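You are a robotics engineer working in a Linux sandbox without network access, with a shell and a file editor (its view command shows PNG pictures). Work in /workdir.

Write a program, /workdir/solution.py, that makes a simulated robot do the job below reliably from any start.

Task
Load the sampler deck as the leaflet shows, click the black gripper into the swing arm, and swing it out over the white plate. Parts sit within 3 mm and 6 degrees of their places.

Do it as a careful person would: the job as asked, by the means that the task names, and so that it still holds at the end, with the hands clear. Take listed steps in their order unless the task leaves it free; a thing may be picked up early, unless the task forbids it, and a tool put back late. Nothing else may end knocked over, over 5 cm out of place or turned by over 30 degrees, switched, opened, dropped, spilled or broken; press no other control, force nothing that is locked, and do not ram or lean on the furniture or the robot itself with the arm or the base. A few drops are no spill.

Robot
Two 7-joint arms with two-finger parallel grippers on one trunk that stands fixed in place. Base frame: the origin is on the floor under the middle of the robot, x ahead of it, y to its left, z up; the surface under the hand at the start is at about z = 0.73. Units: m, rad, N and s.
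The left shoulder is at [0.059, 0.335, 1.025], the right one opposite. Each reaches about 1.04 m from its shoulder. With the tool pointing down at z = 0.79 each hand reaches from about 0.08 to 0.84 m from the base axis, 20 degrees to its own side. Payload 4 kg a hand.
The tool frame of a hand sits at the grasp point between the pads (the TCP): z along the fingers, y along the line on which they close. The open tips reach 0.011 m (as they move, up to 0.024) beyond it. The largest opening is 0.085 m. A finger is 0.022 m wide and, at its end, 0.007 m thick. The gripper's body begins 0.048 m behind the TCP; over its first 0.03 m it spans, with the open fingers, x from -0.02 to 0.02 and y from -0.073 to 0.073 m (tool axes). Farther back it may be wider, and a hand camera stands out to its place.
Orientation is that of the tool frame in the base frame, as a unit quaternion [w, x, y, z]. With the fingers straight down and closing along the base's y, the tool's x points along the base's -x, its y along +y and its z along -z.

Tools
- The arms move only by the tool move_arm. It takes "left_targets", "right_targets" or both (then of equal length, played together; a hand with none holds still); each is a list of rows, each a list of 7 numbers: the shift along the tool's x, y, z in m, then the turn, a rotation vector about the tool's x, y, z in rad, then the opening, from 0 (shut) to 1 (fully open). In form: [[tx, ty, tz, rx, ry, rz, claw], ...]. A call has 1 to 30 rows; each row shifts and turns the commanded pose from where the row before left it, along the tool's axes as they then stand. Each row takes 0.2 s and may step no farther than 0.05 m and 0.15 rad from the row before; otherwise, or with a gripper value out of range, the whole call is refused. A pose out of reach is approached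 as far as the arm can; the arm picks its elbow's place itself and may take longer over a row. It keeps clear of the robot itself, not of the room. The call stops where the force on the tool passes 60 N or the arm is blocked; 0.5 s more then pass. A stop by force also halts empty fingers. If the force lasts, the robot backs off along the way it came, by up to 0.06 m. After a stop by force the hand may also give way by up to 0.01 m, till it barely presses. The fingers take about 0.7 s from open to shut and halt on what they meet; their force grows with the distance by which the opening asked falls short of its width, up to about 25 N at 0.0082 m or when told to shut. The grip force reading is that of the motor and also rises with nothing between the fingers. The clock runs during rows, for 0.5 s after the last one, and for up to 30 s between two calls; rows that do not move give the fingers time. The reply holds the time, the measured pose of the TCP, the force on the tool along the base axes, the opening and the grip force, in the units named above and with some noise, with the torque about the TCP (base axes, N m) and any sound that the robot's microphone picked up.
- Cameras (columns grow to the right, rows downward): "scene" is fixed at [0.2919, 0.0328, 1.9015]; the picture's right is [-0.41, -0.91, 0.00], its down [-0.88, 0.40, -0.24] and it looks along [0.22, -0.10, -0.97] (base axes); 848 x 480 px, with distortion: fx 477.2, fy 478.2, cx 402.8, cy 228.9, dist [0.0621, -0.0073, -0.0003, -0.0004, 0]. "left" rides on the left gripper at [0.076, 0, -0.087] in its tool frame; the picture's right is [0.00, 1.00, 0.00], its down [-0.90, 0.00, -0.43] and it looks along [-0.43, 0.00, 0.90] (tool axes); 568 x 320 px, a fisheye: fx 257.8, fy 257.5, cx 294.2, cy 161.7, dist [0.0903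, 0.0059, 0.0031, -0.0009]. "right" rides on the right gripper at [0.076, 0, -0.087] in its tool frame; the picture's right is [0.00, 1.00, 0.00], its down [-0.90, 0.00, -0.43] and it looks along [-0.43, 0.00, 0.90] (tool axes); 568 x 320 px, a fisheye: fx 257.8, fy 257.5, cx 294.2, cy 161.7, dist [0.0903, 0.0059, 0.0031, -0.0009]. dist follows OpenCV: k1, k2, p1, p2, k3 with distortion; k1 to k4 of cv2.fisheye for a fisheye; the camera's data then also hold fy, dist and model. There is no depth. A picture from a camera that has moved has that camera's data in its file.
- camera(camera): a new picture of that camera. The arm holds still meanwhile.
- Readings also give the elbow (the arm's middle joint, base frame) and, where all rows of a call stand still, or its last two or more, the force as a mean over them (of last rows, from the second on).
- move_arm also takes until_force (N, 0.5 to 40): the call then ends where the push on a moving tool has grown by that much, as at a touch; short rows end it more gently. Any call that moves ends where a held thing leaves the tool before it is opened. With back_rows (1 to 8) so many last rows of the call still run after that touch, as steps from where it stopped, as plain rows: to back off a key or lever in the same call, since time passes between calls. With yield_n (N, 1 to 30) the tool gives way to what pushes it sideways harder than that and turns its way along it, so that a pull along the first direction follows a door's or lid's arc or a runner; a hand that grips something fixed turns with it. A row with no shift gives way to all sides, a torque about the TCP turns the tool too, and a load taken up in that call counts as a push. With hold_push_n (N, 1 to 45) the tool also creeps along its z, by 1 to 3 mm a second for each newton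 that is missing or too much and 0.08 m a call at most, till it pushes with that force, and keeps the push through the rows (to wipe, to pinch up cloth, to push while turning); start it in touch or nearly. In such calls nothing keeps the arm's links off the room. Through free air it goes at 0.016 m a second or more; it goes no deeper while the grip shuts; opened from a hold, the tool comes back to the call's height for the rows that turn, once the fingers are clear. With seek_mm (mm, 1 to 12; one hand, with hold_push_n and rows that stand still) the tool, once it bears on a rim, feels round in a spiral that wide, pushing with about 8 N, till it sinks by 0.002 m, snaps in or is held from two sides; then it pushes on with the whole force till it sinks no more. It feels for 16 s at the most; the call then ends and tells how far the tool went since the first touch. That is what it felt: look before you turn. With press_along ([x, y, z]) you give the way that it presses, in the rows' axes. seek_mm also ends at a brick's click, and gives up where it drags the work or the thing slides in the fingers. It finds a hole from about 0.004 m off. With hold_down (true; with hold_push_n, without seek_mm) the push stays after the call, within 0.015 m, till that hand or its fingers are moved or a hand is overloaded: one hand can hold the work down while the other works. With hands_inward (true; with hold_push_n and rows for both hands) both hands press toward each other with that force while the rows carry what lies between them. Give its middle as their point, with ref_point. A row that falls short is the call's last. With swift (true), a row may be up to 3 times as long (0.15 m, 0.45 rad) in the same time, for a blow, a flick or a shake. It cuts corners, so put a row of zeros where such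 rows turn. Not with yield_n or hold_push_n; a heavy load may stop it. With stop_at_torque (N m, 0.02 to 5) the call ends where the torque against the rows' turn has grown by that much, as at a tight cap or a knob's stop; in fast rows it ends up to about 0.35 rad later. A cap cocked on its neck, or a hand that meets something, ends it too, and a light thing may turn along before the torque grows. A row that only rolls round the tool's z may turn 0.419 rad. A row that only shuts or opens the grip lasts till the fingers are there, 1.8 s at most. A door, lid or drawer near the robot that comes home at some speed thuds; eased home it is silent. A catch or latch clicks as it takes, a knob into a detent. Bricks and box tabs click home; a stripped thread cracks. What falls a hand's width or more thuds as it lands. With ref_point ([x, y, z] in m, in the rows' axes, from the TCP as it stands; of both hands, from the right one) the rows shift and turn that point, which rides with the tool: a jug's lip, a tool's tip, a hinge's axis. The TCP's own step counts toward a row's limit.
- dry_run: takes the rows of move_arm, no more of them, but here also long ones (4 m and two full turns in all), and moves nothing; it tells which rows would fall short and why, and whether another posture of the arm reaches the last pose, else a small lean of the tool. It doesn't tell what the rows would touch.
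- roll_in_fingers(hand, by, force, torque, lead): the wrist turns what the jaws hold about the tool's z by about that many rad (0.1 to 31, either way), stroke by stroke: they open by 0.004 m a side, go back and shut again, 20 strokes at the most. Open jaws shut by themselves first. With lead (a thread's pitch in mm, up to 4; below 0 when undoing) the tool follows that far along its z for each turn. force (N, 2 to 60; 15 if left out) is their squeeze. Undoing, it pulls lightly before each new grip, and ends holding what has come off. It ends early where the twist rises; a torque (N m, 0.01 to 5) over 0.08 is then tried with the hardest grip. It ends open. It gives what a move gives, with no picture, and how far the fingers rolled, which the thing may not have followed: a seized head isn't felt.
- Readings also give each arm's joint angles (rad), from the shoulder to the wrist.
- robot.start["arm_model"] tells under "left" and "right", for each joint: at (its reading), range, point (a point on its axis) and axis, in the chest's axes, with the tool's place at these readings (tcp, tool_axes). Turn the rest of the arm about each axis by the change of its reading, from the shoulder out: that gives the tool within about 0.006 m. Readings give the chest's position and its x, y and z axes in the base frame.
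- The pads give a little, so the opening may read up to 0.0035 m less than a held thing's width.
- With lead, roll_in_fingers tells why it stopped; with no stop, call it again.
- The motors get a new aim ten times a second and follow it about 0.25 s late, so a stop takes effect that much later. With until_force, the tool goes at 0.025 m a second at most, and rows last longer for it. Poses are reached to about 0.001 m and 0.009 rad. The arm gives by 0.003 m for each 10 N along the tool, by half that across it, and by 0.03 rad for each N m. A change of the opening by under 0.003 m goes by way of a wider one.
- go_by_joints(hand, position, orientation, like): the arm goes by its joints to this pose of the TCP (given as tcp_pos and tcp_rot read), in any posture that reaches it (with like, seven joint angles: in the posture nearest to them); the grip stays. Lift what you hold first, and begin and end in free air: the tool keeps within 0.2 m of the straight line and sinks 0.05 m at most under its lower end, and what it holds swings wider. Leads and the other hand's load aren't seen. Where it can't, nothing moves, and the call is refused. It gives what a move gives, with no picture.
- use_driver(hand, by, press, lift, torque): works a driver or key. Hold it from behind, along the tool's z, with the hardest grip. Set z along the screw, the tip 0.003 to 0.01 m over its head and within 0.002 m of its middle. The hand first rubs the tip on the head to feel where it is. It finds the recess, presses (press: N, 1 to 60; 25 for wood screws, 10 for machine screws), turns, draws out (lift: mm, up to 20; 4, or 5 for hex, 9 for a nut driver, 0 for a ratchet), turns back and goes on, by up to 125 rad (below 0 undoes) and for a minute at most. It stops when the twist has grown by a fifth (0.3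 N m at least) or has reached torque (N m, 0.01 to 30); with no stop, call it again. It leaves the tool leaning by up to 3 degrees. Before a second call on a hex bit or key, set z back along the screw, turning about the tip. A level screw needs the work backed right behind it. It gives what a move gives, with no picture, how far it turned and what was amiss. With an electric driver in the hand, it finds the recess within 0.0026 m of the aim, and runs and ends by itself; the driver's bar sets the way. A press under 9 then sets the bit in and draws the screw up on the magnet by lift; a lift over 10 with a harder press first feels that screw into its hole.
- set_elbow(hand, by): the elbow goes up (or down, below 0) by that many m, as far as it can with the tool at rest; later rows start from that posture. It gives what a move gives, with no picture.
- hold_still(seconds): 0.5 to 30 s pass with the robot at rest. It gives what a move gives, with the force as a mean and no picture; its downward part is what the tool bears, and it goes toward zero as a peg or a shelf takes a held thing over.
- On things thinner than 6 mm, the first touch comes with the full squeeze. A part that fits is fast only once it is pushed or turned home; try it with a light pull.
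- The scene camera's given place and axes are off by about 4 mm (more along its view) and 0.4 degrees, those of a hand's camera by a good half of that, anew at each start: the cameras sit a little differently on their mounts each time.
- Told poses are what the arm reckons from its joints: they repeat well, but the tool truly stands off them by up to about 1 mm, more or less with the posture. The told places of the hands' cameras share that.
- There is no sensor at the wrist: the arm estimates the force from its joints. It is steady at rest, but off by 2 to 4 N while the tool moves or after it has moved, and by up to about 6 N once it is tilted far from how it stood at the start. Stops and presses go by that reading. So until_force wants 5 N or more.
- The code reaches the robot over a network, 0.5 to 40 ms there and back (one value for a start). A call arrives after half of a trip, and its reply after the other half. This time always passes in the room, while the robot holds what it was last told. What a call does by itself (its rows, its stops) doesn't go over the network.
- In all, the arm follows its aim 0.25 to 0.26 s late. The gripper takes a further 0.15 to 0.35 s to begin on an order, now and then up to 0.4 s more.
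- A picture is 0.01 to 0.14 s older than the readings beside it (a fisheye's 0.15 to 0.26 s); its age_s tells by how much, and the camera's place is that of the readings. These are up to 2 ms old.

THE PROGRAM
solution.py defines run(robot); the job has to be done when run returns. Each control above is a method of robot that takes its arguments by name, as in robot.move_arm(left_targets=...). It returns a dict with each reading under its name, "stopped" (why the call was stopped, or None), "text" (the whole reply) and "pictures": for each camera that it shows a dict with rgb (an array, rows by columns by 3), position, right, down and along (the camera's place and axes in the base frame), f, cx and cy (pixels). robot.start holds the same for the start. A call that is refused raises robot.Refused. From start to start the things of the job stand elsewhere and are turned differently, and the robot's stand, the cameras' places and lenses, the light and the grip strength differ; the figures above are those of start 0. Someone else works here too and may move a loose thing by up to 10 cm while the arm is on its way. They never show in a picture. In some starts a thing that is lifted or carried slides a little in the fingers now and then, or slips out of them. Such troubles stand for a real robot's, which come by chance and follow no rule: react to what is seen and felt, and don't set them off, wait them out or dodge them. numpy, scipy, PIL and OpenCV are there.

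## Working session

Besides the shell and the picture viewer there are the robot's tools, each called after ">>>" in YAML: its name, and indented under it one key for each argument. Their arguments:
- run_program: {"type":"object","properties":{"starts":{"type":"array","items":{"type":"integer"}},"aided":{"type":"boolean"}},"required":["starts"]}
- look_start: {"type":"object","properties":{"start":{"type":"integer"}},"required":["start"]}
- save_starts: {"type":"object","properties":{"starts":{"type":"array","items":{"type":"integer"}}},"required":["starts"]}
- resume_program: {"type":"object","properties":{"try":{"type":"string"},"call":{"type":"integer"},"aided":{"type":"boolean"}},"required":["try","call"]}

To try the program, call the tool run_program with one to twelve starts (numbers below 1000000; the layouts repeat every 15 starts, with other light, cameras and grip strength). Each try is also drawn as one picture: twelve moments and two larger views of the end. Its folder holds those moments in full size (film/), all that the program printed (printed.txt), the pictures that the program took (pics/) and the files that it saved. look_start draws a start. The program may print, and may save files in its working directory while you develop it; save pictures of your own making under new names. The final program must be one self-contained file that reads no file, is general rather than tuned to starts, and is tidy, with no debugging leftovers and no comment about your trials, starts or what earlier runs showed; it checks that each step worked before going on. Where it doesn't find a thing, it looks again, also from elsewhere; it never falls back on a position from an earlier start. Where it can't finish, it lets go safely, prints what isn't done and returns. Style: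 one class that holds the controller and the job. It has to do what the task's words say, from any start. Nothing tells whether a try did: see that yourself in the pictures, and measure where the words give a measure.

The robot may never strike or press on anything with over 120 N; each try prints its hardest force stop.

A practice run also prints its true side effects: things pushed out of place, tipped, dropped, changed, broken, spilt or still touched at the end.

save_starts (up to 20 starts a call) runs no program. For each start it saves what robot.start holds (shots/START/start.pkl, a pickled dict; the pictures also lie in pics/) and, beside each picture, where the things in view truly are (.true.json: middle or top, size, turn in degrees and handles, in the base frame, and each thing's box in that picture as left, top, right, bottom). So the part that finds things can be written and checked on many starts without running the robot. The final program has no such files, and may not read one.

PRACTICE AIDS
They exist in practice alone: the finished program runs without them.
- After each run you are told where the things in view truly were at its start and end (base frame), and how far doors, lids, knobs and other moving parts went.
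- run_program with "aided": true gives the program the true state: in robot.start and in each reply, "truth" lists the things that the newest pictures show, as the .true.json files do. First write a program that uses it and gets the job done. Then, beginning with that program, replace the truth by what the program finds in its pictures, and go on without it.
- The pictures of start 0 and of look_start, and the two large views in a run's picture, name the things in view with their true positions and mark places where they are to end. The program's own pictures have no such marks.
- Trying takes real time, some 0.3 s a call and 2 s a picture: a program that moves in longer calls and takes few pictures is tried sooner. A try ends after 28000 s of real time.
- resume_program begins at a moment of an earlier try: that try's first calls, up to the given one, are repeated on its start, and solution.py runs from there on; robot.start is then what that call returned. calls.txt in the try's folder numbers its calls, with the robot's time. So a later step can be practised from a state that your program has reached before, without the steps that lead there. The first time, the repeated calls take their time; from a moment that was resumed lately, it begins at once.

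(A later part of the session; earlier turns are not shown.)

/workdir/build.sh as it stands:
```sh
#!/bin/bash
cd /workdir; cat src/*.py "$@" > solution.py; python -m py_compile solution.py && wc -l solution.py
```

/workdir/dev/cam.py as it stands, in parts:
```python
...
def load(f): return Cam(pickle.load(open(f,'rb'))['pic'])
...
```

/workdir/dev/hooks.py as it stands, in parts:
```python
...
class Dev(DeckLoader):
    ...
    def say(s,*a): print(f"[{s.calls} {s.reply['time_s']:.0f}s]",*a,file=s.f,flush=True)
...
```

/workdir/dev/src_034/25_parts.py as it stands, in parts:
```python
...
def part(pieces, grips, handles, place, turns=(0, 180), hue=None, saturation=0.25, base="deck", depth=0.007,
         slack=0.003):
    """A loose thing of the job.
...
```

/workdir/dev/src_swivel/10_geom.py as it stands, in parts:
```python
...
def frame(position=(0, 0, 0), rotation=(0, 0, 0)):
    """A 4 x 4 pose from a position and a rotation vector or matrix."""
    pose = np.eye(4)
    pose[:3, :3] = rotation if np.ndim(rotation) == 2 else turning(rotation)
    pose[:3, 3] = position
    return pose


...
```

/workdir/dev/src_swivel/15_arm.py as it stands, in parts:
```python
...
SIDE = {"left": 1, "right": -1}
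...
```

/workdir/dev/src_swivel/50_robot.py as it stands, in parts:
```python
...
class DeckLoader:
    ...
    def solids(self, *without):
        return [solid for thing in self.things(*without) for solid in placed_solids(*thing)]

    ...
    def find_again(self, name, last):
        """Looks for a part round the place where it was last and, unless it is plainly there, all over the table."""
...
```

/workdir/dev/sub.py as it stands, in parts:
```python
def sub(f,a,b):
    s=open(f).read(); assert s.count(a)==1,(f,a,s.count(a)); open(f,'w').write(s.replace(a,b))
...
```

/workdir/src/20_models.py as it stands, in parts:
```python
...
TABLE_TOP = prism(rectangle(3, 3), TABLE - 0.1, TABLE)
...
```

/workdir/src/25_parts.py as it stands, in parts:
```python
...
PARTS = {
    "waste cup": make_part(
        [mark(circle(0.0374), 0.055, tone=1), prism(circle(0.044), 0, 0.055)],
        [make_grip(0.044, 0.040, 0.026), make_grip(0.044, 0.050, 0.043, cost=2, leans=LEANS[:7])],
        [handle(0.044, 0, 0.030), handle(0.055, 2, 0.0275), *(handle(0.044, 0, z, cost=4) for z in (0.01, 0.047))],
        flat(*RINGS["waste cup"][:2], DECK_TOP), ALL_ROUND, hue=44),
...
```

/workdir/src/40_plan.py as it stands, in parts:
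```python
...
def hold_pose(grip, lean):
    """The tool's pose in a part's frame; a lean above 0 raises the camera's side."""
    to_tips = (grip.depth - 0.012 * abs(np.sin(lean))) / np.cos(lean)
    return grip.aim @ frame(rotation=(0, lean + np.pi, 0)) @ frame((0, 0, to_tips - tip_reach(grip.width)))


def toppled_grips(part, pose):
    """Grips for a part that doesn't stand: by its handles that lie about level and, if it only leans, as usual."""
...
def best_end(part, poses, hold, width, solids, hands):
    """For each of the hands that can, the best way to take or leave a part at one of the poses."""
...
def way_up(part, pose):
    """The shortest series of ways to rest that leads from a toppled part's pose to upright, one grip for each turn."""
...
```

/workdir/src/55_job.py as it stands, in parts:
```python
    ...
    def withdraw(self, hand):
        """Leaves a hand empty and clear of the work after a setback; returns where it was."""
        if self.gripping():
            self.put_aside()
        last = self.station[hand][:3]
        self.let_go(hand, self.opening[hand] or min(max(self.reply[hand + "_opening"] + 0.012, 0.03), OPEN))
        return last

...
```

```bash
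cd /workdir && sed -n 1,21p src/20_models.py; sed -n 47,92p src/20_models.py; grep -n "def resting_ways" -A32 src/*.py; grep -n "def is_leaning" -A6 src/*.py;  grep -n "def stands" -A6 src/*.py; grep -n "def fit_gripped" -A45 src/*.py
```

```text
# ---------------------------------------------------------------- the robot's hand

def tip_reach(opening):
    """How far the finger tips stand beyond the TCP at an opening."""
    return np.sqrt(0.057 ** 2 - (opening / 2 - 0.0045) ** 2) - 0.0322


def finger_outlines(opening):
    """Corner points of the convex pieces of the gripper, in the tool frame."""
    inner, tip = opening / 2, tip_reach(opening)
    sections = [(0.012, [(inner, tip), (inner + 0.008, tip), (inner, tip - 0.039), (inner + 0.008, tip - 0.039)]),
                (0.009, [(inner + 0.007, tip - 0.002), (inner + 0.015, tip - 0.008), (inner + 0.015, tip - 0.04),
                         (inner + 0.007, tip - 0.04)]),
                (0.020, [(inner + 0.002, tip - 0.040), (inner + 0.012, tip - 0.037), (0.022, -0.085), (0.004, -0.08)]),
                (0.015, [(inner + 0.01, tip - 0.04), (inner + 0.033, tip - 0.044), (0.07, -0.085), (0.02, -0.085)])]
    pieces = [np.array([(x, side * y, z) for y, z in outline for x in (-half, half)])
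              for half, outline in sections for side in (-1, 1)]
    return pieces + [np.array([(x, y, z) for x in (-0.02, 0.02) for y in (-0.04, 0.04) for z in (-0.062, -0.085)])]


@lru_cache
SOCKET = (0.074, 0, 0.130)  # its mouth, in the swing arm's frame
PEG = (0.036, 0, 0.081)  # its root, in the black gripper's frame
PEG_ARM_TOP = 0.0877
YIELDING_SIDE = -0.0005  # the peg is aimed a little to the side to which the swing arm can give way


def deck_shape():
    """The deck with the stops round its slots, its rings and the swing arm's column."""
    pieces = [prism(rectangle(*DECK_SIZE), 0, DECK_TOP)]
    profile = np.array([(0, 0), (0.004, 0), (0.004, 0.0057), (0.002, 0.0057), (0, 0.003)])
    for y, length, width in SLOTS.values():
        for side in (1, -1):
            stops = [(side * (length / 2 + 0.001), 0, np.pi * (side < 0), 0.58 * width)]
            stops += [(end * (length / 2 - 0.012), side * (width / 2 + 0.001), side * np.pi / 2, 0.013)
                      for end in (1, -1)]
            for dx, dy, yaw, span in stops:
                pose = flat(SLOT_X + dx, y + dy, DECK_TOP, yaw) @ frame(rotation=(np.pi / 2, 0, 0))
                pieces.append(prism(profile, -span / 2, span / 2, pose, tone=1, creases=False))
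    for x, y, diameter in RINGS.values():
        pieces.append(prism(circle(diameter, x, y), DECK_TOP, DECK_TOP + 0.007, tone=1, creases=False))
    return shape(*pieces, prism(circle(0.034, *PIVOT), DECK_TOP, 0.106, creases=False))


def holes(columns, rows, pitch_x, pitch_y, diameter, height, corners=8):
    """A grid of dark round marks."""
    xs, ys = ((np.arange(count) - (count - 1) / 2) * pitch for count, pitch in ((columns, pitch_x), (rows, pitch_y)))
    return [mark(circle(diameter, x, y, corners), height, tone=1) for x in xs for y in ys]


def leaflet_shape(width):
    """A card that leans back, with its foot along y and the wedge under it."""
    across = frame(rotation=(np.pi / 2, 0, 0))
    lean = frame(rotation=(0, np.radians(-58), 0))
    wedge = prism(np.array([(0, 0), (0.193, 0), (0.166, 0.265)]), -width / 2, width / 2, across)
    card = mark(rectangle(0.311, width, 0.1565), 0, lean, tone=-1)
    return Record(edges=card.edges, solids=[wedge], corners=wedge.corners)


def block(x_range, y_range, top, bottom=0):
    """A box of room to keep out of, with its pose."""
    middle, size = np.mean([x_range, y_range], 1), np.ptp([x_range, y_range], axis=1)
    return shape(prism(rectangle(*size, *middle), bottom, top)), np.eye(4)


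DECK = deck_shape()
LEAFLET = leaflet_shape(0.42)
src/35_search.py:239:def resting_ways(part):
src/35_search.py-240-    """Poses in which a part can rest on a level ground, upright first."""
src/35_search.py-241-    middle = part.middle
src/35_search.py-242-    if part.round:
src/35_search.py-243-        ups = [(0, 1, 0), (0, 0, -1)]
src/35_search.py-244-    else:
src/35_search.py-245-        planes = ConvexHull(part.model.corners).equations
src/35_search.py-246-        feet = middle - (planes @ np.r_[middle, 1])[:, None] * planes[:, :3]
src/35_search.py-247-        ups = -planes[(feet @ planes[:, :3].T + planes[:, 3]).max(1) < 1e-6, :3]
src/35_search.py-248-    rests = [np.eye(4)]
src/35_search.py-249-    for up in ups:
src/35_search.py-250-        if all((rest @ flat(0, 0, 0, turn))[2, :3] @ up < 0.98 for rest in rests for turn in part.turns):
src/35_search.py-251-            axis = unit(np.cross(up, (0, 0, 1))) if up[2] > -0.999 else np.eye(3)[0]
src/35_search.py-252-            pose = frame(rotation=axis * np.arccos(np.clip(up[2], -1, 1)))
src/35_search.py-253-            rests.append(moved(pose, -np.r_[apply(pose, middle)[:2], apply(pose, part.model.corners)[:, 2].min()]))
src/35_search.py-254-    return rests
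src/35_search.py-255-
src/35_search.py-256-
src/35_search.py-257-def stands(pose):
src/35_search.py-258-    return pose[2, 2] > 0.9
src/35_search.py-259-
src/35_search.py-260-
src/35_search.py-261-def is_leaning(pose):
src/35_search.py-262-    return 0.65 < pose[2, 2] <= 0.9
src/35_search.py-263-
src/35_search.py-264-
src/35_search.py-265-def facing(part, pose, goal):
src/35_search.py-266-    """Of the poses in which a part looks the same, the one nearest to the goal."""
src/35_search.py-267-    turn = heading(inverse(pose) @ goal)
src/35_search.py-268-    return pose @ flat(0, 0, 0, turn - (0 if part.round else wrap(turn, 2 * np.pi / len(part.turns))))
src/35_search.py-269-
src/35_search.py-270-
src/35_search.py-271-def misplacement(part, pose, goal):
src/35_search.py:261:def is_leaning(pose):
src/35_search.py-262-    return 0.65 < pose[2, 2] <= 0.9
src/35_search.py-263-
src/35_search.py-264-
src/35_search.py-265-def facing(part, pose, goal):
src/35_search.py-266-    """Of the poses in which a part looks the same, the one nearest to the goal."""
src/35_search.py-267-    turn = heading(inverse(pose) @ goal)
src/35_search.py:257:def stands(pose):
src/35_search.py-258-    return pose[2, 2] > 0.9
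src/35_search.py-259-
src/35_search.py-260-
src/35_search.py-261-def is_leaning(pose):
src/35_search.py-262-    return 0.65 < pose[2, 2] <= 0.9
src/35_search.py-263-
src/35_search.py:166:def fit_gripped(view, part, grip, hold, pose):
src/35_search.py-167-    """Fits a part that the fingers have just centred where it rests at a pose; hold is the grip as it was planned."""
src/35_search.py-168-    miss = inverse(pose @ hold) @ view.tool
src/35_search.py-169-    hold = hold @ frame(miss[:3, 3] * (1, 0, 1), turn_of(miss) * (0, 1, 0))
src/35_search.py-170-    return fit_held(view, part, grip, hold, (0.0015, 0.001, 0.0006, 0.004, 0.007, 0.006), (4, 2.5, 1.5))
src/35_search.py-171-
src/35_search.py-172-
src/35_search.py-173-def follow_held(view, load):
src/35_search.py-174-    """Fits a carried part anew: as it sat before, unless the picture speaks clearly for a slide in the fingers."""
src/35_search.py-175-    def slid(drop, pitch=0.0):
src/35_search.py-176-        freedom = ((0.0008, 0.0003, 0.001, 0.002, 0.018, 0.002) if pitch
src/35_search.py-177-                   else (0.0002, 0.0003, 0.0004, 0.003, 0.002, 0.003))
src/35_search.py-178-        return fit_held(view, load.part, load.grip, load.hold, freedom, (4 if pitch else 2.5, 1.5), drop, pitch)
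src/35_search.py-179-
src/35_search.py-180-    best = slid(0)
src/35_search.py-181-    sunk = best_of(slid(drop) for drop in np.arange(0.0015, 0.027, 0.0012))
src/35_search.py-182-    if sunk.merit > best.merit + 0.1:
src/35_search.py-183-        best = sunk
src/35_search.py-184-    if load.may_turn and best.merit < 0.85 * load.merit:
src/35_search.py-185-        turned = best_of(slid(drop, side * pitch) for drop in (0, 0.003, 0.006, 0.01, 0.014)
src/35_search.py-186-                         for pitch in (0.04, 0.08, 0.13, 0.19, 0.26, 0.35, 0.45) for side in (1, -1))
src/35_search.py-187-        if turned.merit > 1.3 * best.merit:
src/35_search.py-188-            best = turned
src/35_search.py-189-    return best
src/35_search.py-190-
src/35_search.py-191-
src/35_search.py-192-def fit_resting(views, part, pose, others, tilt=0.03):
src/35_search.py-193-    """Fits a part near a pose, free to lie a little high or aslant."""
src/35_search.py-194-    yaw = tilt * (not part.round or not stands(pose))
src/35_search.py-195-    fit = fit_pose(views, part.model, pose, (0.002, 0.002, 0.002, tilt, tilt, yaw), (5, 3, 1.5), others)
src/35_search.py-196-    return judged(views, part, fit, others)
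src/35_search.py-197-
src/35_search.py-198-
src/35_search.py-199-def polished(views, part, fit, others):
src/35_search.py-200-    """Tilts and shifts the fit of a fallen part for as long as that clearly betters it."""
src/35_search.py-201-    while fit.merit < SURE:
src/35_search.py-202-        middle = apply(fit.pose, part.middle)
src/35_search.py-203-        steps = [frame(middle + (*shift, 0), (*tilt, 0)) @ frame(-middle)
src/35_search.py-204-                 for nudge in NUDGES[:5] for shift, tilt in ((0.004 * nudge, (0, 0)), ((0, 0), 0.08 * nudge))]
src/35_search.py-205-        better = best_of(fit_resting(views, part, step @ fit.pose, others, 0.06) for step in steps[1:])
src/35_search.py-206-        if better.merit < fit.merit + 0.08:
src/35_search.py-207-            break
src/35_search.py-208-        fit = better
src/35_search.py-209-    return fit
src/35_search.py-210-
src/35_search.py-211-
```

```bash
cd /workdir && cat dev/t40.py; cat > dev/t54.py <<'EOF'
exec(open('/workdir/dev/lib.py').read())
fs=sorted(glob.glob('runs/052_start38/v*.pkl'))
for f in fs[::-1]:
    d=pickle.load(open(f,'rb'))
    if 'waste cup' in d['poses']: break
print(f); L=object.__new__(DeckLoader); L.poses=d['poses']; L.seated=[]; L.failures=[]
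pickle.dump(L.poses,open('dev/p38.pkl','wb'))
n='waste cup'; P=PARTS[n]; start=L.poses[n]; print(start, inverse(L.poses['deck'])@L.poses['leaflet'])
S=L.solids(n)+[TABLE_TOP]
for g in toppled_grips(P,start):
    row=[]
    for lean in g.leans:
        hold=hold_pose(g,lean); t=best_end(P,[start],hold,g.width,S,SIDE)
        row.append(''.join(h[0] for h in t) or '.')
    print(g.width,round(g.depth,3),np.round(g.aim[:3,3],3),' '.join(row))
print(way_up(P,start) and len(way_up(P,start)))
EOF
python dev/t54.py
```

```text
exec(open('/workdir/dev/lib.py').read())
C=pickle.load(open('/workdir/dev/drops.pkl','rb')); only=os.environ.get('ONLY','')
def grippable(P,start,solids):
    for g in (P.grips if stands(start) else toppled_grips(P,start)):
        for lean in g.leans:
            if best_end(P,[start],hold_pose(g,lean),g.width,solids,SIDE): return True
    return False
for i in range(int(sys.argv[1]),len(C),int(sys.argv[2])):
    s,n,poses=C[i]
    if only not in n: continue
    L=object.__new__(DeckLoader); L.poses=poses; P=PARTS[n]; ok=grippable(P,poses[n],L.solids(n)+[TABLE_TOP]); why='ok'
    if not ok:
        stay=[PARTS[n].base]+[PARTS[o].base for o in list(PARTS)[:list(PARTS).index(n)]]
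        why='ROOM' if grippable(P,poses[n],L.solids(n,*[o for o in PARTS if o not in stay])+[TABLE_TOP]) else 'NO'
    print(i,s,n.replace(' ','_'),why,np.round(apply(inverse(poses['deck'])@poses[n],P.middle),3).tolist(),np.round(poses[n][2,:3],2).tolist(),flush=True)
runs/052_start38/v039.pkl
[[-0.9888 -0.1373 -0.0589  0.7177]
 [ 0.0574  0.0149 -0.9982  0.0995]
 [ 0.138  -0.9904 -0.0069  0.7526]
 [ 0.      0.      0.      1.    ]] [[ 1.     -0.0008  0.      0.1726]
 [ 0.0008  1.      0.     -0.0054]
 [ 0.      0.      1.      0.    ]
 [ 0.      0.      0.      1.    ]]
0.044 0.015 [-0.    0.    0.03] . . . . . . . . . . . . .
0.044 0.015 [-0.     0.     0.023] . . . . . . . . . . . . .
0.044 0.015 [-0.    -0.     0.037] . . . . . . . . . . . . .
0.044 0.009 [-0.    0.    0.03] . . . . . . . . . . . . .
0.044 0.009 [-0.     0.     0.023] . . . . . . . . . . . . .
0.044 0.009 [-0.    -0.     0.037] . . . . . . . . . . . . .
0.044 0.015 [-0.    0.    0.03] . . . . . . . . . . . . .
0.044 0.015 [-0.    -0.     0.037] . . . . . . . . . . . . .
0.044 0.015 [-0.     0.     0.023] . . . . . . . . . . . . .
0.044 0.009 [-0.    0.    0.03] . . . . . . . . . . . . .
0.044 0.009 [-0.    -0.     0.037] . . . . . . . . . . . . .
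0.044 0.009 [-0.     0.     0.023] . . . . . . . . . . . . .
0.055 0.016 [-0.     0.     0.027] . l . lr . lr . r . r . . .
0.055 0.016 [0.007 0.001 0.027] l l . lr . lr . r . r . . .
0.055 0.016 [-0.007 -0.001  0.027] . l . lr . lr . r . r . . .
0.055 0.009 [-0.     0.     0.027] l l . lr . lr . r . r . . .
0.055 0.009 [0.007 0.001 0.027] l l . lr . lr . r . r . . .
0.055 0.009 [-0.007 -0.001  0.027] . l . lr . lr . r . r . . .
0.055 0.016 [-0.     0.     0.027] l . l . lr . lr . r . . . .
0.055 0.016 [-0.007 -0.001  0.027] . . l . lr . lr . r . . . .
0.055 0.016 [0.007 0.001 0.027] l . l . lr . lr . r . . . .
0.055 0.009 [-0.     0.     0.027] l . l . lr . lr . r . r . .
0.055 0.009 [-0.007 -0.001  0.027] . . l . lr . lr . r . r . .
0.055 0.009 [0.007 0.001 0.027] l . l . lr . lr . r . r . .
0.044 0.016 [0.   0.   0.01] . . . . . . . . . . . . .
0.044 0.016 [0.    0.    0.003] . . . . . . . . . . . . .
0.044 0.016 [-0.    -0.     0.017] . . . . . . . . . . . . .
0.044 0.009 [0.   0.   0.01] . . . . . . . . . . . . .
0.044 0.009 [0.    0.    0.003] . . . . . . . . . . . . .
0.044 0.009 [-0.    -0.     0.017] . . . . . . . . . . . . .
0.044 0.016 [0.   0.   0.01] . . . . . . . . . . . . .
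0.044 0.016 [-0.    -0.     0.017] . . . . . . . . . . . . .
0.044 0.016 [0.    0.    0.003] . . . . . . . . . . . . .
0.044 0.009 [0.   0.   0.01] . . . . . . . . . . . . .
0.044 0.009 [-0.    -0.     0.017] . . . . . . . . . . . . .
0.044 0.009 [0.    0.    0.003] . . . . . . . . . . . . .
0.044 0.015 [-0.     0.     0.047] . . . . . . . . . . . . .
0.044 0.015 [-0.    0.    0.04] . . . . . . . . . . . . .
0.044 0.015 [-0.    -0.     0.054] . . . . . . . . . . . . .
0.044 0.009 [-0.     0.     0.047] . . . . . . . . . . . . .
0.044 0.009 [-0.    0.    0.04] . . . . . . . . . . . . .
0.044 0.009 [-0.    -0.     0.054] . . . . . . . . . . . . .
0.044 0.015 [-0.     0.     0.047] . . . . . . . . . . . . .
0.044 0.015 [-0.    -0.     0.054] . . . . . . . . . . . . .
0.044 0.015 [-0.    0.    0.04] . . . . . . . . . . . . .
0.044 0.009 [-0.     0.     0.047] . . . . . . . . . . . . .
0.044 0.009 [-0.    -0.     0.054] . . . . . . . . . . . . .
0.044 0.009 [-0.    0.    0.04] . . . . . . . . . . . . .
2
```

```bash
cd /workdir && sed -n 96,165p src/35_search.py; sed -n 211,240p src/35_search.py; sed -n 265,280p src/35_search.py
```

```text
def has_room(part, pose, solids):
    """Tells whether a part could be at a pose without reaching into other things."""
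    return gaps(apply(pose, np.r_[part.core, part.points]), solids, 0.001).min() > -0.005


def settled(part, pose, solids, step):
    """The pose in which a part comes to rest, level or propped on solids that stand up to a step above its foot."""
    points, middle = apply(pose, np.r_[part.model.corners, part.model.edges[:, :3]]), apply(pose, part.middle)
    arms = (points - middle)[:, :2]
    ground = ground_under(points[:, :2] - 0.0025 * unit(arms), solids, points[:, 2].min() + step)
    rise, slope_x, slope_y = linprog((1, 0, 0), -np.c_[np.ones(len(arms)), arms], points[:, 2] - ground,
                                     bounds=[(None, None), (-0.5, 0.5), (-0.5, 0.5)]).x
    return frame(middle + (0, 0, rise), (slope_y, -slope_x, 0)) @ moved(pose, -middle)


def fallen_poses(part, pose, solids):
    """The poses near a level one in which a part could have come to rest."""
    level, propped = (settled(part, pose, solids, step) for step in (0.002, 0.028))
    rests = [level, propped] if pose_distance(level, propped) > 0.003 else [level]
    return [rest for rest in rests if abs(apply(rest - pose, part.middle)[2]) < 0.014]


def locate(views, part, centre, span, others, rest=None):
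    """The best fit of a part within span of the centre: upright on the table, or fallen and near a way to rest."""
    fallen, rest = rest is not None, np.eye(4) if rest is None else rest
    alike = len(part.turns) if abs(rest[2, 2]) > 0.99 else 1
    yaws = [0] if alike > 2 else np.radians(np.arange(0, 360 / alike, 4))
    freedom = (0.004, 0.004, 0, 0, 0, 0.05 * (len(yaws) > 1))
    fits = []
    for guess in search(views, part.model, rest, centre, span, yaws, 40):
        near = nearest_views(views, guess.pose)
        for pose in fallen_poses(part, guess.pose, others) if fallen else [guess.pose]:
            if has_room(part, pose, others) and colour_share(near, part, pose, others) > 0.3:
                fits.append(judged(near, part, fit_pose(near, part.model, pose, freedom, (3, 2, 1.5), others), others))
        if len(fits) >= 5:
            break
    return best_of(fits)


def fit_close(view, part, pose, others):
    """Fits a part that rests within a few millimetres of a pose."""
    freedom = (0.003, 0.003, 0, 0, 0, 0.03 * (not part.round or not stands(pose)))
    fits = (fit_pose([view], part.model, flat(*shift) @ pose, freedom, (4, 2.5, 1.5), others)
            for shift in 0.0025 * NUDGES[:5])
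    return best_of(judged([view], part, fit, others) for fit in fits)


def is_gone(view, part, pose, others):
    """Tells whether a picture shows a place clearly, and no part there."""
    points = apply(pose, part.points)
    shown = np.mean(in_sight(view, project(view, points)) & unobstructed(view, points, others))
    near = np.linalg.norm((pose - view.pose)[:3, 3]) < 0.42
    return near and shown > 0.7 and fit_close(view, part, pose, others).merit < FAINT


def fit_held(view, part, grip, hold, freedom, reaches, drop=0.0, pitch=0.0):
    """Fits a part that is in the fingers, after it has sunk and turned there by so much.

    hold is the tool's pose in the part's frame. freedom is given along and about these axes: level across the
    fingers, the line on which they close, upward.
    """
    pose = view.tool @ inverse(hold)
    axes = frame((pose @ grip.aim)[:3, 3], level_axes(view.tool[:3, 1]))
    pose = axes @ frame((0, 0, -drop), (0, pitch, 0)) @ inverse(axes) @ pose
    fit = judged([view], part, fit_pose([view], part.model, pose, freedom, reaches, axes=axes), ())
    fit.hold = inverse(fit.pose) @ view.tool
    return fit



def unexplained(view, known):
    """A view without those of its edges that belong to a known shape."""
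    match, taken = match_edges(view, known, np.eye(4), 2), np.zeros(view.clear.shape, np.uint8)
    for pixel in match.target[match.weight > 0.3] if match else ():
        cv2.circle(taken, pixel.round().astype(int), 2, 1, -1)
    return Record(**{**vars(view), "clear": view.clear & (taken == 0)})


def locate_fallen(views, part, centre, span, deck, others):
    """The best fit of a part that stands or lies near a centre, on the deck or on what that holds."""
    fits = []
    for rest in [rest for rest in resting_ways(part) if stands(rest) or way_up(part, rest)]:
        for level in (0, DECK_TOP, 0.03, 0.05):
            area = (deck[:2, 3], DECK_SIZE / 2 + 0.04) if level else (centre, span)
            fits.append(locate(views, part, *area, others, moved(rest, (0, 0, level))))
        if fits[0].merit > SURE:
            break
    middle = part.core.mean(0)
    turn_over = frame(middle, (np.pi, 0, 0)) @ frame(-middle)
    refined = []
    for fit in sorted((fit for fit in fits if fit.count), key=lambda fit: -fit.merit * fit.count ** 0.3)[:4]:
        near = nearest_views(views, fit.pose)
        fit = polished(near, part, fit, others)
        refined += [fit, fit_resting(near, part, fit.pose @ turn_over, others)] if part.handles else [fit]
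    return likeliest(fit for fit in refined if fit.merit > FOUND and has_room(part, fit.pose, [*others, TABLE_TOP]))


def resting_ways(part):
    """Poses in which a part can rest on a level ground, upright first."""
def facing(part, pose, goal):
    """Of the poses in which a part looks the same, the one nearest to the goal."""
    turn = heading(inverse(pose) @ goal)
    return pose @ flat(0, 0, 0, turn - (0 if part.round else wrap(turn, 2 * np.pi / len(part.turns))))


def misplacement(part, pose, goal):
    """How far the farthest corner of a part is from where it belongs."""
    return np.linalg.norm(apply(facing(part, pose, goal), part.points) - apply(goal, part.points), axis=1).max()
```

```bash
cd /workdir && python - <<'EOF'
exec(open('dev/sub.py').read())
sub('src/35_search.py',"turn_over = frame(middle, (np.pi, 0, 0)) @ frame(-middle)","turn_over = frame(middle, (0, np.pi, 0) if part.round else (np.pi, 0, 0)) @ frame(-middle)")
EOF
cat dev/mkres.py; echo ------; cut -c1-200 dev/res122.py; echo -----; cut -c1-200 dev/res.py | head -30; cat dev/t41.py
```

```text
exec(open('/workdir/dev/rebuild.py').read())
L=rebuilt('039_start122'); poses=pickle.load(open('/workdir/dev/case122.pkl','rb'))
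lit=lambda d:'{'+','.join(f'{k!r}:np.array({np.round(v,6).tolist()})' for k,v in d.items())+'}'
open('/workdir/dev/res122.py','w').write(f'''
class Res(Dev):
    def find_all(s):
        s.poses={lit(poses)}
        s.mount={lit(L.mount)}; s.white={lit(L.white)}
        s.seated=[n for n in PARTS if n!='black gripper']; s.strays=['black gripper']
        s.opening={{h:s.reply[h+'_opening'] for h in SIDE}}
def run(robot):
    d=Res(robot)
    try: d.run()
    except Exception: print(traceback.format_exc()[-400:]); d.say(traceback.format_exc()[-900:])
''')
print(list(poses)); print(np.round(poses['deck']-L.poses['deck'],4))
for n in PARTS:
    L.poses=poses; print(n, round(misplacement(PARTS[n],poses[n],L.goal(n)),4))
------

class Res(Dev):
    def find_all(s):
        s.poses={'deck':np.array([[0.999998, -0.002111, 0.0, 0.57547], [0.002111, 0.999998, 0.0, -0.059314], [0.0, 0.0, 1.0, 0.73], [0.0, 0.0, 0.0, 1.0]]),'leaflet':np.array([[0.999997, -0.002459, 0.0
        s.mount={'left':np.array([[0.999992, 0.000952, 0.003783, 0.000729], [-0.000956, 0.999999, 0.001133, 0.001995], [-0.003782, -0.001137, 0.999992, 0.002388], [0.0, 0.0, 0.0, 1.0]]),'right':np.arr
        s.seated=[n for n in PARTS if n!='black gripper']; s.strays=['black gripper']
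        s.opening={h:s.reply[h+'_opening'] for h in SIDE}
def run(robot):
    d=Res(robot)
    try: d.run()
    except Exception: print(traceback.format_exc()[-400:]); d.say(traceback.format_exc()[-900:])
-----

import pickle as _pk
def run(robot):
    d=Dev(robot); s=_pk.load(open(PKL,'rb'))
    d.poses=s['poses']; d.seated=s['seated']
    for h in SIDE:
        d.station[h]=hand_station(h,told_tool(robot.start,h)); d.opening[h]=robot.start[h+'_opening']
    import glob
    for f in sorted(glob.glob(PKL[:-7]+'*.pkl'))[20:]:
        v=_pk.load(open(f,'rb'))['view']; d.mount[v['hand']]=inverse(v['told'])@v['pose']; d.white[v['hand']]=v['white']
    d.find_all=lambda:None
    inst=d.install
    d.install=lambda n: None if n in d.seated else inst(n)
    try: d.run()
    except Exception: print(traceback.format_exc()[-400:]); d.say(traceback.format_exc()[-900:])
exec(open('/workdir/dev/lib.py').read())
C=pickle.load(open('/workdir/dev/drops.pkl','rb')); C.append((122,'black gripper',pickle.load(open('/workdir/dev/case122.pkl','rb'))))
bad=[int(l.split()[0]) for l in open('/workdir/dev/t40_base.txt') if ' ok ' not in l]+[780]
def grippable(P,start,solids):
    r=set()
    for g in (P.grips if stands(start) else toppled_grips(P,start)):
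        if g.width in r: continue
        for lean in g.leans:
            if best_end(P,[start],hold_pose(g,lean),g.width,solids,SIDE): r.add(g.width); break
    return r
for i in bad[int(sys.argv[1])::int(sys.argv[2])]:
    s,n,poses=C[i]
    L=object.__new__(DeckLoader); L.poses=poses; P=PARTS[n]; ok=grippable(P,poses[n],L.solids(n)+[TABLE_TOP]); why='ok'
    if not ok:
        stay=[PARTS[n].base]+[PARTS[o].base for o in list(PARTS)[:list(PARTS).index(n)]]
        why='ROOM' if grippable(P,poses[n],L.solids(n,*[o for o in PARTS if o not in stay])+[TABLE_TOP]) else 'NO'
    print(i,s,n.replace(' ','_'),why,ok or '',np.round(apply(inverse(poses['deck'])@poses[n],P.middle),3).tolist(),np.round(poses[n][2,:3],2).tolist(),flush=True)
```

```bash
cd /workdir && cat > dev/mkres2.py <<'EOF'
# usage: mkres2.py RUN LASTVIEW NAME  -> dev/res2.py: resumes after NAME was dropped
exec(open('/workdir/dev/lib.py').read())
run,last,name=sys.argv[1],int(sys.argv[2]),sys.argv[3]
d=pickle.load(open(f'runs/{run}/v{last:03}.pkl','rb')); mount={};white={}
for f in sorted(glob.glob(f'runs/{run}/v*.pkl'))[16:]:
    v=pickle.load(open(f,'rb'))['view']; mount[v['hand']]=inverse(v['told'])@v['pose']; white[v['hand']]=v['white']
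lit=lambda d:'{'+','.join(f'{k!r}:np.array({np.round(v,6).tolist()})' for k,v in d.items())+'}'
open('/workdir/dev/res2.py','w').write(f'''
class Res(Dev):
    def find_all(s):
        s.poses={lit(d['poses'])}
        s.mount={lit(mount)}; s.white={lit(white)}
        s.seated={d['seated']!r}
        s.opening={{h:s.reply[h+'_opening'] for h in SIDE}}
        hand=min(SIDE,key=lambda h:s.opening[h]); del s.poses[{name!r}]
        s.find_again({name!r},s.withdraw(hand))
def run(robot):
    d=Res(robot)
    try: d.run()
    except Exception: print(traceback.format_exc()[-400:]); d.say(traceback.format_exc()[-900:])
''')
print(list(d['poses']),list(mount))
EOF
python dev/mkres2.py 052_start38 18 'waste cup' && ./build.sh dev/hooks.py dev/res2.py
```

```text
['deck', 'leaflet', 'swing arm', 'waste cup', 'blue trough', 'orange trough', 'tip rack', 'assay plate', 'black gripper', 'tube block', 'purple tube', 'green tube', 'yellow tube', 'red tube', 'dye vial', 'plate cover'] ['right', 'left']
2028 solution.py
```

>>> resume_program:
  try: "052_start38"
  call: 35
  aided: true

```text
start 38: the program ran to its end; ended at 867 s after 356 calls; force stops 0; side effects: none; picture: runs/053_start38/film.png
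truly, at the start (base frame, m): tip rack middle [0.723, 0.379, 0.757], turned -101.0 degrees; tube block middle [0.459, 0.171, 0.745], turned -7.0 degrees; blue trough middle [0.392, 0.007, 0.751], turned -113.0 degrees; orange trough middle [0.533, 0.298, 0.751], turned 147.0 degrees; assay plate middle [0.548, -0.398, 0.739], turned -119.0 degrees; plate cover middle [0.619, -0.292, 0.741], turned -79.0 degrees; dye vial middle [0.699, -0.377, 0.761], turned 149.0 degrees; waste cup middle [0.871, -0.341, 0.757], turned 152.0 degrees; red cryo tube middle [0.318, 0.218, 0.762], turned -137.0 degrees; yellow cryo tube middle [0.714, -0.081, 0.762], turned -178.0 degrees; green cryo tube middle [0.882, 0.231, 0.762], turned 98.0 degrees; purple cryo tube middle [0.651, 0.152, 0.762], turned 7.0 degrees; plate gripper middle [0.391, -0.169, 0.782], turned 36.0 degrees; swing arm middle [0.655, -0.2, 0.849], turned to 0.0 degrees (shut 0.0, open 90.0); cryo tube stand middle [0.74, 0.225, 0.742], turned -90.0 degrees
truly, at the end (base frame, m): tip rack middle [0.545, 0.075, 0.769], turned -90.0 degrees; tube block middle [0.545, 0.006, 0.757], turned 90.0 degrees; blue trough middle [0.545, -0.05, 0.763], turned -90.0 degrees; orange trough middle [0.545, -0.102, 0.763], turned -90.0 degrees; assay plate middle [0.545, -0.175, 0.751], turned -90.0 degrees; plate cover middle [0.546, -0.175, 0.763], turned -90.0 degrees; dye vial middle [0.648, -0.019, 0.773], turned -76.0 degrees; waste cup middle [0.647, 0.066, 0.77], turned -12.0 degrees; red cryo tube middle [0.505, 0.006, 0.778], turned -2.0 degrees; yellow cryo tube middle [0.532, 0.006, 0.778], turned 167.0 degrees; green cryo tube middle [0.559, 0.006, 0.778], turned 128.0 degrees; purple cryo tube middle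 [0.586, 0.007, 0.778], turned -113.0 degrees; plate gripper middle [0.56, -0.175, 0.832], turned 0.0 degrees; green fitting middle [0.398, 0.53, 0.736], turned 0.0 degrees; roller middle [0.495, -0.543, 0.742], turned -90.0 degrees; roller middle [0.495, -0.585, 0.742], turned -90.0 degrees
truly, parts that move: swing arm turns from 0 (shut) to 90 (open) degrees: 0 at the start, 0 to 90 on the way, 90 at the end
Setback with the waste cup: it is not where it was.
Setback with the black gripper: stopped in row 8 (right hand): the held thing left the tool; the commanded pose is now the measured one.
Setback with the black gripper: it is not seen on its place.
The deck is loaded and the gripper is swung out over the plate.
```

```bash
cd /workdir && cp dev/final_041.py solution.py && grep "=====\|astray\|SETBACK\|STOP\|HEARD" runs/053_start38/log.txt | cut -c1-170 | sed -n '1,14p;24,50p'; cat dev/ends.py; python dev/ends.py 053
```

```text
[10 94s] astray waste cup m 0.74 [718.3, 98.9, 752.9] up -0.00 TRUE-est [-1, 0, -1] tilt 90
[10 94s] ===== waste cup right w 0.055 turn 7 RELAY lean 90 cost 1.7 [71.0, 71.0]
[27 151s] ===== waste cup right w 0.044 turn 90 RELAY lean 60 cost 2.5 [60.0, 60.0]
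[29 157s] note waste cup SETBACK it is not where it was
[37 172s] astray waste cup m 0.67 [318.7, -319.8, 752.1] up 0.00 TRUE-est [0, -1, 0] tilt 90
[37 172s] ===== waste cup right w 0.044 turn -90 RELAY lean -52 cost 11.0 [60.0, 60.0]
[58 233s] astray waste cup m 0.75 [346.9, -297.9, 730.0] up 1.00 TRUE-est [0, -1, 1] tilt 0
[58 233s] ===== waste cup left w 0.044 turn 0 final lean 20 cost 1.1 [60.0, 60.0]
[73 264s] ===== dye vial right w 0.028 turn 0 final lean 10 cost 0.9 [44.0, 44.0]
[88 296s] ===== tube block left w 0.034 turn 0 final lean -0 cost 1.0 [50.0, 50.0]
[104 328s] ===== blue trough left w 0.028 turn 0 final lean -0 cost 1.9 [44.0, 37.0]
[118 349s] ===== orange trough left w 0.028 turn 0 final lean -0 cost 2.1 [44.0, 37.0]
[132 376s] ===== tip rack left w 0.05 turn 0 final lean 10 cost 3.8 [59.0, 66.0]
[146 400s] ===== purple tube left w 0.018 turn 0 final lean -0 cost 1.2 [34.0, 34.0]
[258 636s] ===== black gripper right w 0.034 turn 0 final lean -0 cost 1.7 [50.0, 50.0]
[283 694s] note black gripper SETBACK it is not seen on its place
[291 708s] astray black gripper m 0.69 [653.6, -283.4, 730.0] up 1.00 TRUE-est [0, 0, 0] tilt 0
[310 736s] astray black gripper m 0.66 [653.2, -283.1, 730.0] up 1.00 TRUE-est [1, -1, 0] tilt 0
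[310 736s] ===== black gripper right w 0.034 turn 0 final lean 20 cost 3.1 [50.0, 50.0]
[334 816s]     HEARD snap
[347 843s]     HEARD click
import sys,glob,cv2,numpy as np,os
# ends.py RUN : one close end picture (second of the last three) for every start of a run
ims=[]
for d in sorted(glob.glob(f'runs/{sys.argv[1]}_start*')):
    f=sorted(glob.glob(d+'/pics/*.png'),key=lambda f:int(os.path.basename(f).split('_')[0]))[-2]
    im=cv2.imread(f)[:290,44:524].copy(); cv2.putText(im,d.split('_')[-1],(4,18),0,0.6,(0,255,255),2); ims.append(im)
while len(ims)%4: ims.append(np.zeros_like(ims[0]))
cv2.imwrite('v/a.png',np.vstack([np.hstack(ims[i:i+4]) for i in range(0,len(ims),4)]))
```

View /workdir/v/a.png

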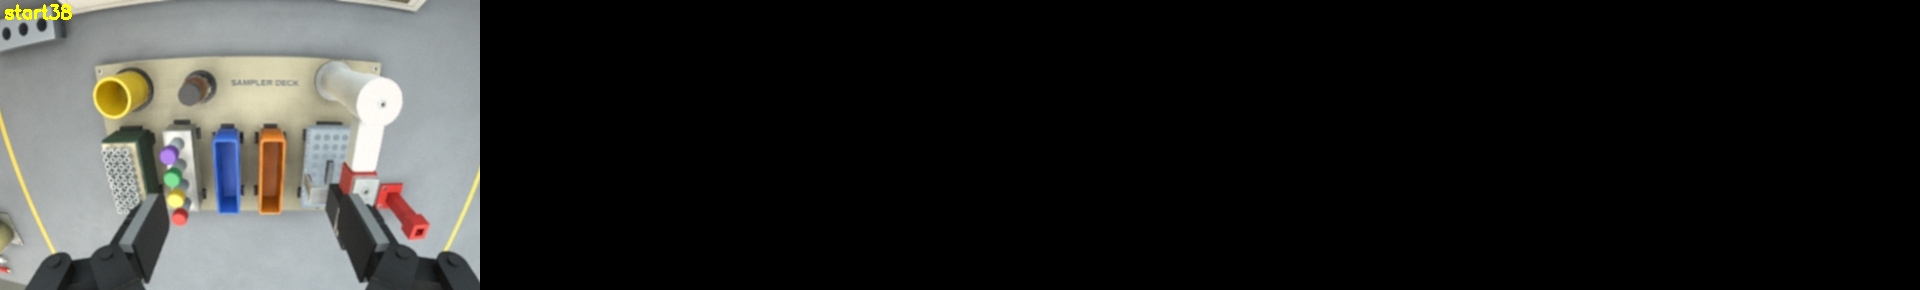

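```bash
cd /workdir && awk '/===== black gripper/{p=1} p' runs/053_start38/log.txt | cut -c1-200 | head -48
```

```text
[242 606s] ===== black gripper right w 0.034 turn 180 final lean -0 cost 2.2 [50.0, 50.0]
[244 612s] take  v68 [-0.2, -0.2, 0.0] [0.0, 0.0, -0.1] agr 0.71 m 0.71 n185 TRUE-est [0, 0, 0] tilt 0
[247 618s] grip F[1.0, -0.1, -0.6] op0.034 g25.9
[248 618s] held  v69 [-0.2, -0.2, 0.7] [-0.0, -0.0, 0.1] agr 0.58 m 0.58 n149 TRUE-est [0, 0, -1] tilt 0
[250 619s]     STOP stopped in row 8 (right hand): the held thing left the tool; the commanded pose is now the measured one
[250 622s] note black gripper SETBACK stopped in row 8 (right hand): the held thing left the tool; the commanded pose is now the measured one
[258 636s] astray black gripper m 0.51 [393.5, -230.9, 730.0] up 1.00 TRUE-est [23, 19, 0] tilt 0
[258 636s] ===== black gripper right w 0.034 turn 0 final lean -0 cost 1.7 [50.0, 50.0]
[260 651s] take  v73 [0.3, -0.3, 0.0] [0.0, 0.0, -0.0] agr 0.61 m 0.61 n174 TRUE-est [23, 19, 0] tilt 0
[263 657s] grip F[1.0, -1.8, -0.3] op0.034 g26.1
[264 657s] held  v74 [0.3, -0.2, 1.1] [-0.1, -0.4, -0.0] agr 0.48 m 0.48 n136 TRUE-est [30, 1, 0] tilt 0
[267 665s] held  v75 [-0.5, 0.1, -0.9] [-0.0, -0.1, 0.0] agr 0.52 m 0.52 n136 TRUE-est [31, 0, 1] tilt 1
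[267 665s] align [0.5, 0.1, -1.3, 7.0, -1.1, 10.5] reg [-0.2, 0.0, 0.0] [-0.1, -0.0, -0.1]
[269 669s] seat [-1.2, -0.1, -0.5, 1.5, -1.7, 0.8] F[-0.5, 0.4, -0.6] op0.034 g25.9
[271 671s] held  v76 [-0.2, -0.2, -0.2] [-0.0, -0.0, -0.1] agr 0.58 m 0.58 n134 TRUE-est [31, 0, 0] tilt 0
[271 671s] note above seat 6.091866392288203e-05
[279 690s] grip F[0.7, -0.1, 0.4] op0.0 g21.3
[280 691s] grip F[0.5, 0.4, -0.3] op0.0 g21.4
[281 692s] grip F[0.7, 0.3, 0.2] op0.0 g20.8
[283 694s] inspect black gri v78 [-0.7, -1.5, 0.5] [0.0, -0.3, -0.0] agr 0.20 m 0.20 n102 TRUE-est [0, -29, -50] tilt 0
[283 694s] note black gripper SETBACK it is not seen on its place
[291 708s] astray black gripper m 0.69 [653.6, -283.4, 730.0] up 1.00 TRUE-est [0, 0, 0] tilt 0
[310 736s] astray black gripper m 0.66 [653.2, -283.1, 730.0] up 1.00 TRUE-est [1, -1, 0] tilt 0
[310 736s] ===== black gripper right w 0.034 turn 0 final lean 20 cost 3.1 [50.0, 50.0]
[313 774s] take  v94 [0.3, -0.8, 0.0] [0.0, 0.0, -0.5] agr 0.80 m 0.80 n99 TRUE-est [0, 0, 0] tilt 0
[316 780s] grip F[-0.6, 0.4, -2.0] op0.034 g25.7
[317 780s] held  v95 [-0.7, 0.3, 0.2] [-0.1, 0.2, 0.1] agr 0.30 m 0.30 n123 TRUE-est [1, 1, 0] tilt 0
[321 791s] held  v96 [-0.1, -0.1, -0.6] [-0.0, -0.1, -0.0] agr 0.39 m 0.39 n119 TRUE-est [0, 0, 1] tilt 0
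[321 791s] align [-0.2, 0.5, -0.8, -4.5, 3.8, -5.7] reg [-0.1, -0.5, 0.0] [-0.1, -0.0, 0.0]
[324 797s] seat [0.1, -0.2, 1.9, 3.0, 1.7, -2.9] F[-0.4, -2.0, 3.7] op0.034 g26.1
[326 798s] held  v97 [-0.4, -0.3, -0.1] [-0.0, -0.1, -0.0] agr 0.56 m 0.56 n117 TRUE-est [1, 0, 0] tilt 1
[326 798s] note above seat 0.002061342855518511
[334 816s]     HEARD snap
[334 816s]     move_arm ['heard: snap']
[334 818s] grip F[-3.0, 1.0, 13.7] op0.0 g15.3
[336 820s] inspect black gri v99 [0.7, -1.5, 0.5] [-0.8, -0.3, -0.3] agr 0.64 m 0.64 n108 TRUE-est [0, -1, 1] tilt 0
[342 830s] inspect waste cup v102 [0.3, 0.9, 0.7] [0.5, 0.0, -0.0] agr 0.82 m 0.81 n156 TRUE-est [-1, -1, 0] tilt 0
[342 830s] inspect dye vial v102 [-0.3, -0.0, 0.1] [-0.5, 0.8, -0.0] agr 0.65 m 0.62 n139 TRUE-est [0, 0, 0] tilt 0
[342 830s] inspect tube bloc v102 [0.3, 0.1, -0.8] [-0.5, 0.1, -0.2] agr 0.71 m 0.71 n296 TRUE-est [-1, -1, 1] tilt 0
[342 830s] inspect blue trou v102 [0.5, -0.2, -0.1] [0.0, -0.6, -0.3] agr 0.61 m 0.60 n450 TRUE-est [-1, -1, -1] tilt 0
[342 830s] inspect orange tr v102 [0.7, -0.5, 0.8] [0.0, -0.6, -0.1] agr 0.61 m 0.61 n450 TRUE-est [-1, 0, -2] tilt 0
[342 830s] inspect tip rack v102 [0.3, 0.5, 0.4] [0.8, 0.3, -0.1] agr 0.58 m 0.58 n1194 TRUE-est [-1, -1, -1] tilt 0
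[342 830s] inspect purple tu v102 [-0.4, 0.7, -1.0] [-0.4, 0.2, -0.0] agr 0.75 m 0.75 n142 TRUE-est [0, -1, 0] tilt 0
[342 830s] inspect green tub v102 [0.5, 0.5, -0.5] [0.1, -0.0, 0.0] agr 0.76 m 0.76 n138 TRUE-est [-1, -2, -1] tilt 0
[342 830s] inspect yellow tu v102 [0.5, 0.5, -0.5] [0.5, 0.2, 0.0] agr 0.60 m 0.60 n146 TRUE-est [-1, -1, -1] tilt 0
[342 830s] inspect red tube v102 [0.5, 0.2, -0.8] [0.4, 0.3, -0.0] agr 0.79 m 0.79 n142 TRUE-est [-1, -1, -1] tilt 0
[342 830s] inspect assay pla v102 [0.1, -0.2, -0.3] [0.2, 0.1, 0.0] agr 0.78 m 0.78 n1112 TRUE-est [0, -1, 0] tilt 0
[342 830s] inspect plate cov v102 [-0.3, -0.2, -0.3] [-0.8, 0.9, 0.3] agr 0.54 m 0.38 n380 TRUE-est [1, -1, 0] tilt 0
```

```bash
cd /workdir && sed -n 1,96p src/35_search.py; cat dev/t42.py | head -5; grep -n "def load_run_view\|def runview\|def rv" dev/lib.py; sed -n 50,80p dev/lib.py
```

```text
# ---------------------------------------------------------------- finding and following parts

def edge_directions(views, xs, ys, height):
    """The pictures' edges laid on a level grid, as complex numbers of twice their direction, averaged."""
    points = np.stack([*np.meshgrid(xs, ys), np.full((len(ys), len(xs)), height)], -1)
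    total, seen = np.zeros(points.shape[:2], complex), np.zeros(points.shape[:2])
    for view in views:
        pixels = project(view, points)
        sight = view.pose[:3, 3] - points
        weight = in_sight(view, pixels) * (unit(sight)[..., 2].clip(0) * 0.3 / np.linalg.norm(sight, axis=-1)) ** 2
        level = np.log(lookup(view.image, pixels) + 40)
        slope = cv2.Sobel(level, -1, 1, 0) + 1j * cv2.Sobel(level, -1, 0, 1)
        doubled = (slope ** 2).sum(2)
        total += weight * doubled / (np.abs(doubled) + 0.25)
        seen += weight
    return total / (seen + 0.15)


def search(views, model, rest, centre, span, yaws, count, cell=0.002):
    """Poses on the table, best first, where the pictures show edges like the model's seen from above."""
    xs, ys = (np.arange(c - s, c + s, cell) for c, s in zip(centre, span))
    rows = model.edges
    up = rest[2, :3]
    front_a, front_b = rows[:, 6:9] @ up > 0.01, rows[:, 9:12] @ up > 0.01
    rows = rows[np.where(rows[:, 15] > 0, front_a | front_b, front_a ^ front_b) & (np.abs(rows[:, 3:6] @ up) < 0.3)]
    rows = rows[~hidden(rows[:, :3], 10 * up, model.solids)]
    points, tangents = apply(rest, rows[:, :3]), rows[:, 3:6] @ rest[:3, :3].T
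    places, normals = points[:, 0] + 1j * points[:, 1], 1j * tangents[:, 0] - tangents[:, 1]
    levels = (points[:, 2] / 0.004).round()
    layers = [levels == level for level in np.unique(levels) if np.mean(levels == level) > 0.08]
    size = [cv2.getOptimalDFTSize(len(axis) + int(np.abs(places).max() / cell)) for axis in (ys, xs)]
    blur = np.exp(-12 * (np.fft.fftfreq(size[0])[:, None] ** 2 + np.fft.fftfreq(size[1]) ** 2))
    spectra = [fft2(edge_directions(views, xs, ys, TABLE + points[layer, 2].mean()), size) * blur for layer in layers]
    scores = []
    for yaw in yaws:
        turned = places * np.exp(1j * yaw) / cell
        overlap = 0
        for layer, spectrum in zip(layers, spectra):
            kernel = np.zeros(size, np.complex64)
            np.add.at(kernel, (turned[layer].imag.round().astype(int), turned[layer].real.round().astype(int)),
                      (normals[layer] * np.exp(1j * yaw)) ** 2)
            overlap = overlap + spectrum * fft2(kernel).conj()
        scores.append(ifft2(overlap).real[:len(ys), :len(xs)] / len(places))
    best, which = np.max(scores, 0).astype(np.float32), np.argmax(scores, 0)
    peaks = np.argwhere((best == cv2.dilate(best, np.ones((7, 7), np.uint8))) & (best > 0.04))
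    peaks = sorted(peaks, key=lambda peak: -best[tuple(peak)])[:count]
    return [Record(pose=flat(xs[j], ys[i], TABLE, yaws[which[i, j]]) @ rest, score=best[i, j]) for i, j in peaks]


def white_balance(views, points):
    """The colour cast of a camera, taken from the grey table at the given points."""
    pixels = [project(view, points) for view in views]
    colours = np.concatenate([lookup(view.image, p[None])[0][in_sight(view, p)] for view, p in zip(views, pixels)])
    return np.median(colours / colours.mean(1, keepdims=True), 0)


def colour_share(views, part, pose, others=()):
    """How much of a part's painted piece has the part's hue in the pictures; what glare has paled counts half."""
    if part.hue is None:
        return 1.0
    points = apply(pose, part.core)
    others = [*others, *placed_solids(part.model, pose)[:-1]]
    matches = []
    for view in views:
        pixels = project(view, points)
        colours = np.float32(lookup(view.image, pixels[None]) / view.white / 255)
        hue, saturation, value = cv2.cvtColor(colours, cv2.COLOR_RGB2HSV)[0].T
        paled = (value > 0.85) & (saturation > 0.04)
        alike = (np.abs(wrap(hue - part.hue, 360)) < 17) * np.where(saturation > part.saturation, 1, paled / 2)
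        matches += list(alike[in_sight(view, pixels) & unobstructed(view, points, others)])
    return (sum(matches) + 1) / (len(matches) + 2)


def nearest_views(views, pose, count=4):
    """The views that show a place from nearest by."""
    corners = pose[:3, 3] + list(product((-0.02, 0.02), (-0.02, 0.02), (0, 0.04)))
    views = [view for view in views if in_sight(view, project(view, corners)).any()]
    return sorted(views, key=lambda view: np.linalg.norm(view.pose[:3, 3] - pose[:3, 3]))[:count]


def judged(views, part, fit, others):
    """Adds the merit of a part's fit: how well its edges and its colour agree, and how much of it shows."""
    fit.merit = fit.agreement * colour_share(views, part, fit.pose, others) ** 0.5 * min(fit.count / 25, 1)
    return fit


def best_of(fits):
    return max(fits, key=lambda fit: fit.merit, default=NOTHING)


def likeliest(fits):
    """The fit for which most edges speak, counted by how far its merit is above chance; upright ones are favoured."""
    return max(fits, key=lambda fit: (fit.merit - FOUND) * fit.count * (1.1 if stands(fit.pose) else 1),
               default=NOTHING)


exec(open('/workdir/dev/lib.py').read())
C=pickle.load(open('/workdir/dev/drops.pkl','rb')); C.append((122,'black gripper',pickle.load(open('/workdir/dev/case122.pkl','rb'))))
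bad=[780]+[int(l.split()[0]) for l in open('/workdir/dev/t40_base.txt') if ' ok ' not in l]
for i in bad[int(sys.argv[1])::int(sys.argv[2])]:
    s,n,poses=C[i]
73:def runview(run,n):
    return Record(views=V,truth=d['truth'],deck=d['deck'],mount=d['mount'],s=s)
def mosaic(V,T,w,h,res):
    u=(np.arange(int(round(w/res)))+.5)*res-w/2; t=h/2-(np.arange(int(round(h/res)))+.5)*res
    P=apply(T,np.stack([*np.meshgrid(u,t),np.zeros((len(t),len(u)))],-1)); best=np.zeros(P.shape[:2]); im=np.zeros(P.shape,np.uint8)
    for v in V:
        uv=project(v,P); q=unit(v.pose[:3,3]-P)[...,2]*in_sight(v,uv); m=q>best; best[m]=q[m]; im[m]=lookup(v.rgb,uv)[m]
    return im
TN=lambda n:{'black gripper':'plate gripper'}.get(n,n.replace(' tube',' cryo tube'))
def tpose(n,T):
    t=T[TN(n)]; a=np.radians(t['yaw'])
    if n=='black gripper': return flat(*t['centre'][:2],TABLE,a)@flat(-.0155,0)
    return flat(*t['centre'][:2],TABLE,a+np.pi/2)
def perr(n,pose,true):
    e=np.linalg.norm((pose-true)[:2,3])*1000
    a=0 if PARTS[n].round else np.degrees(abs(wrap(heading(pose)-heading(true),2*np.pi/len(PARTS[n].turns))))
    return e,a
def balance(d):
    g=apply(d.deck,[(x,y,0) for x in np.arange(-.3,.13,.02) for y in np.arange(-.42,.45,.02) if abs(x)>.12 or abs(y)>.19])
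    for h in SIDE:
        w=white_balance([v for v in d.views[:16] if v.hand==h],g)
        for v in d.views:
            if v.hand==h: v.white=w
    return d
def runview(run,n):
    d=pickle.load(open(f'/workdir/runs/{run}/v{n:03}.pkl','rb')); v=Record(**d['view']); v.image=cv2.GaussianBlur(v.rgb.astype(np.float32),(0,0),0.6); v.name=f'{run}/{n}'; v.d=d
    return v
```

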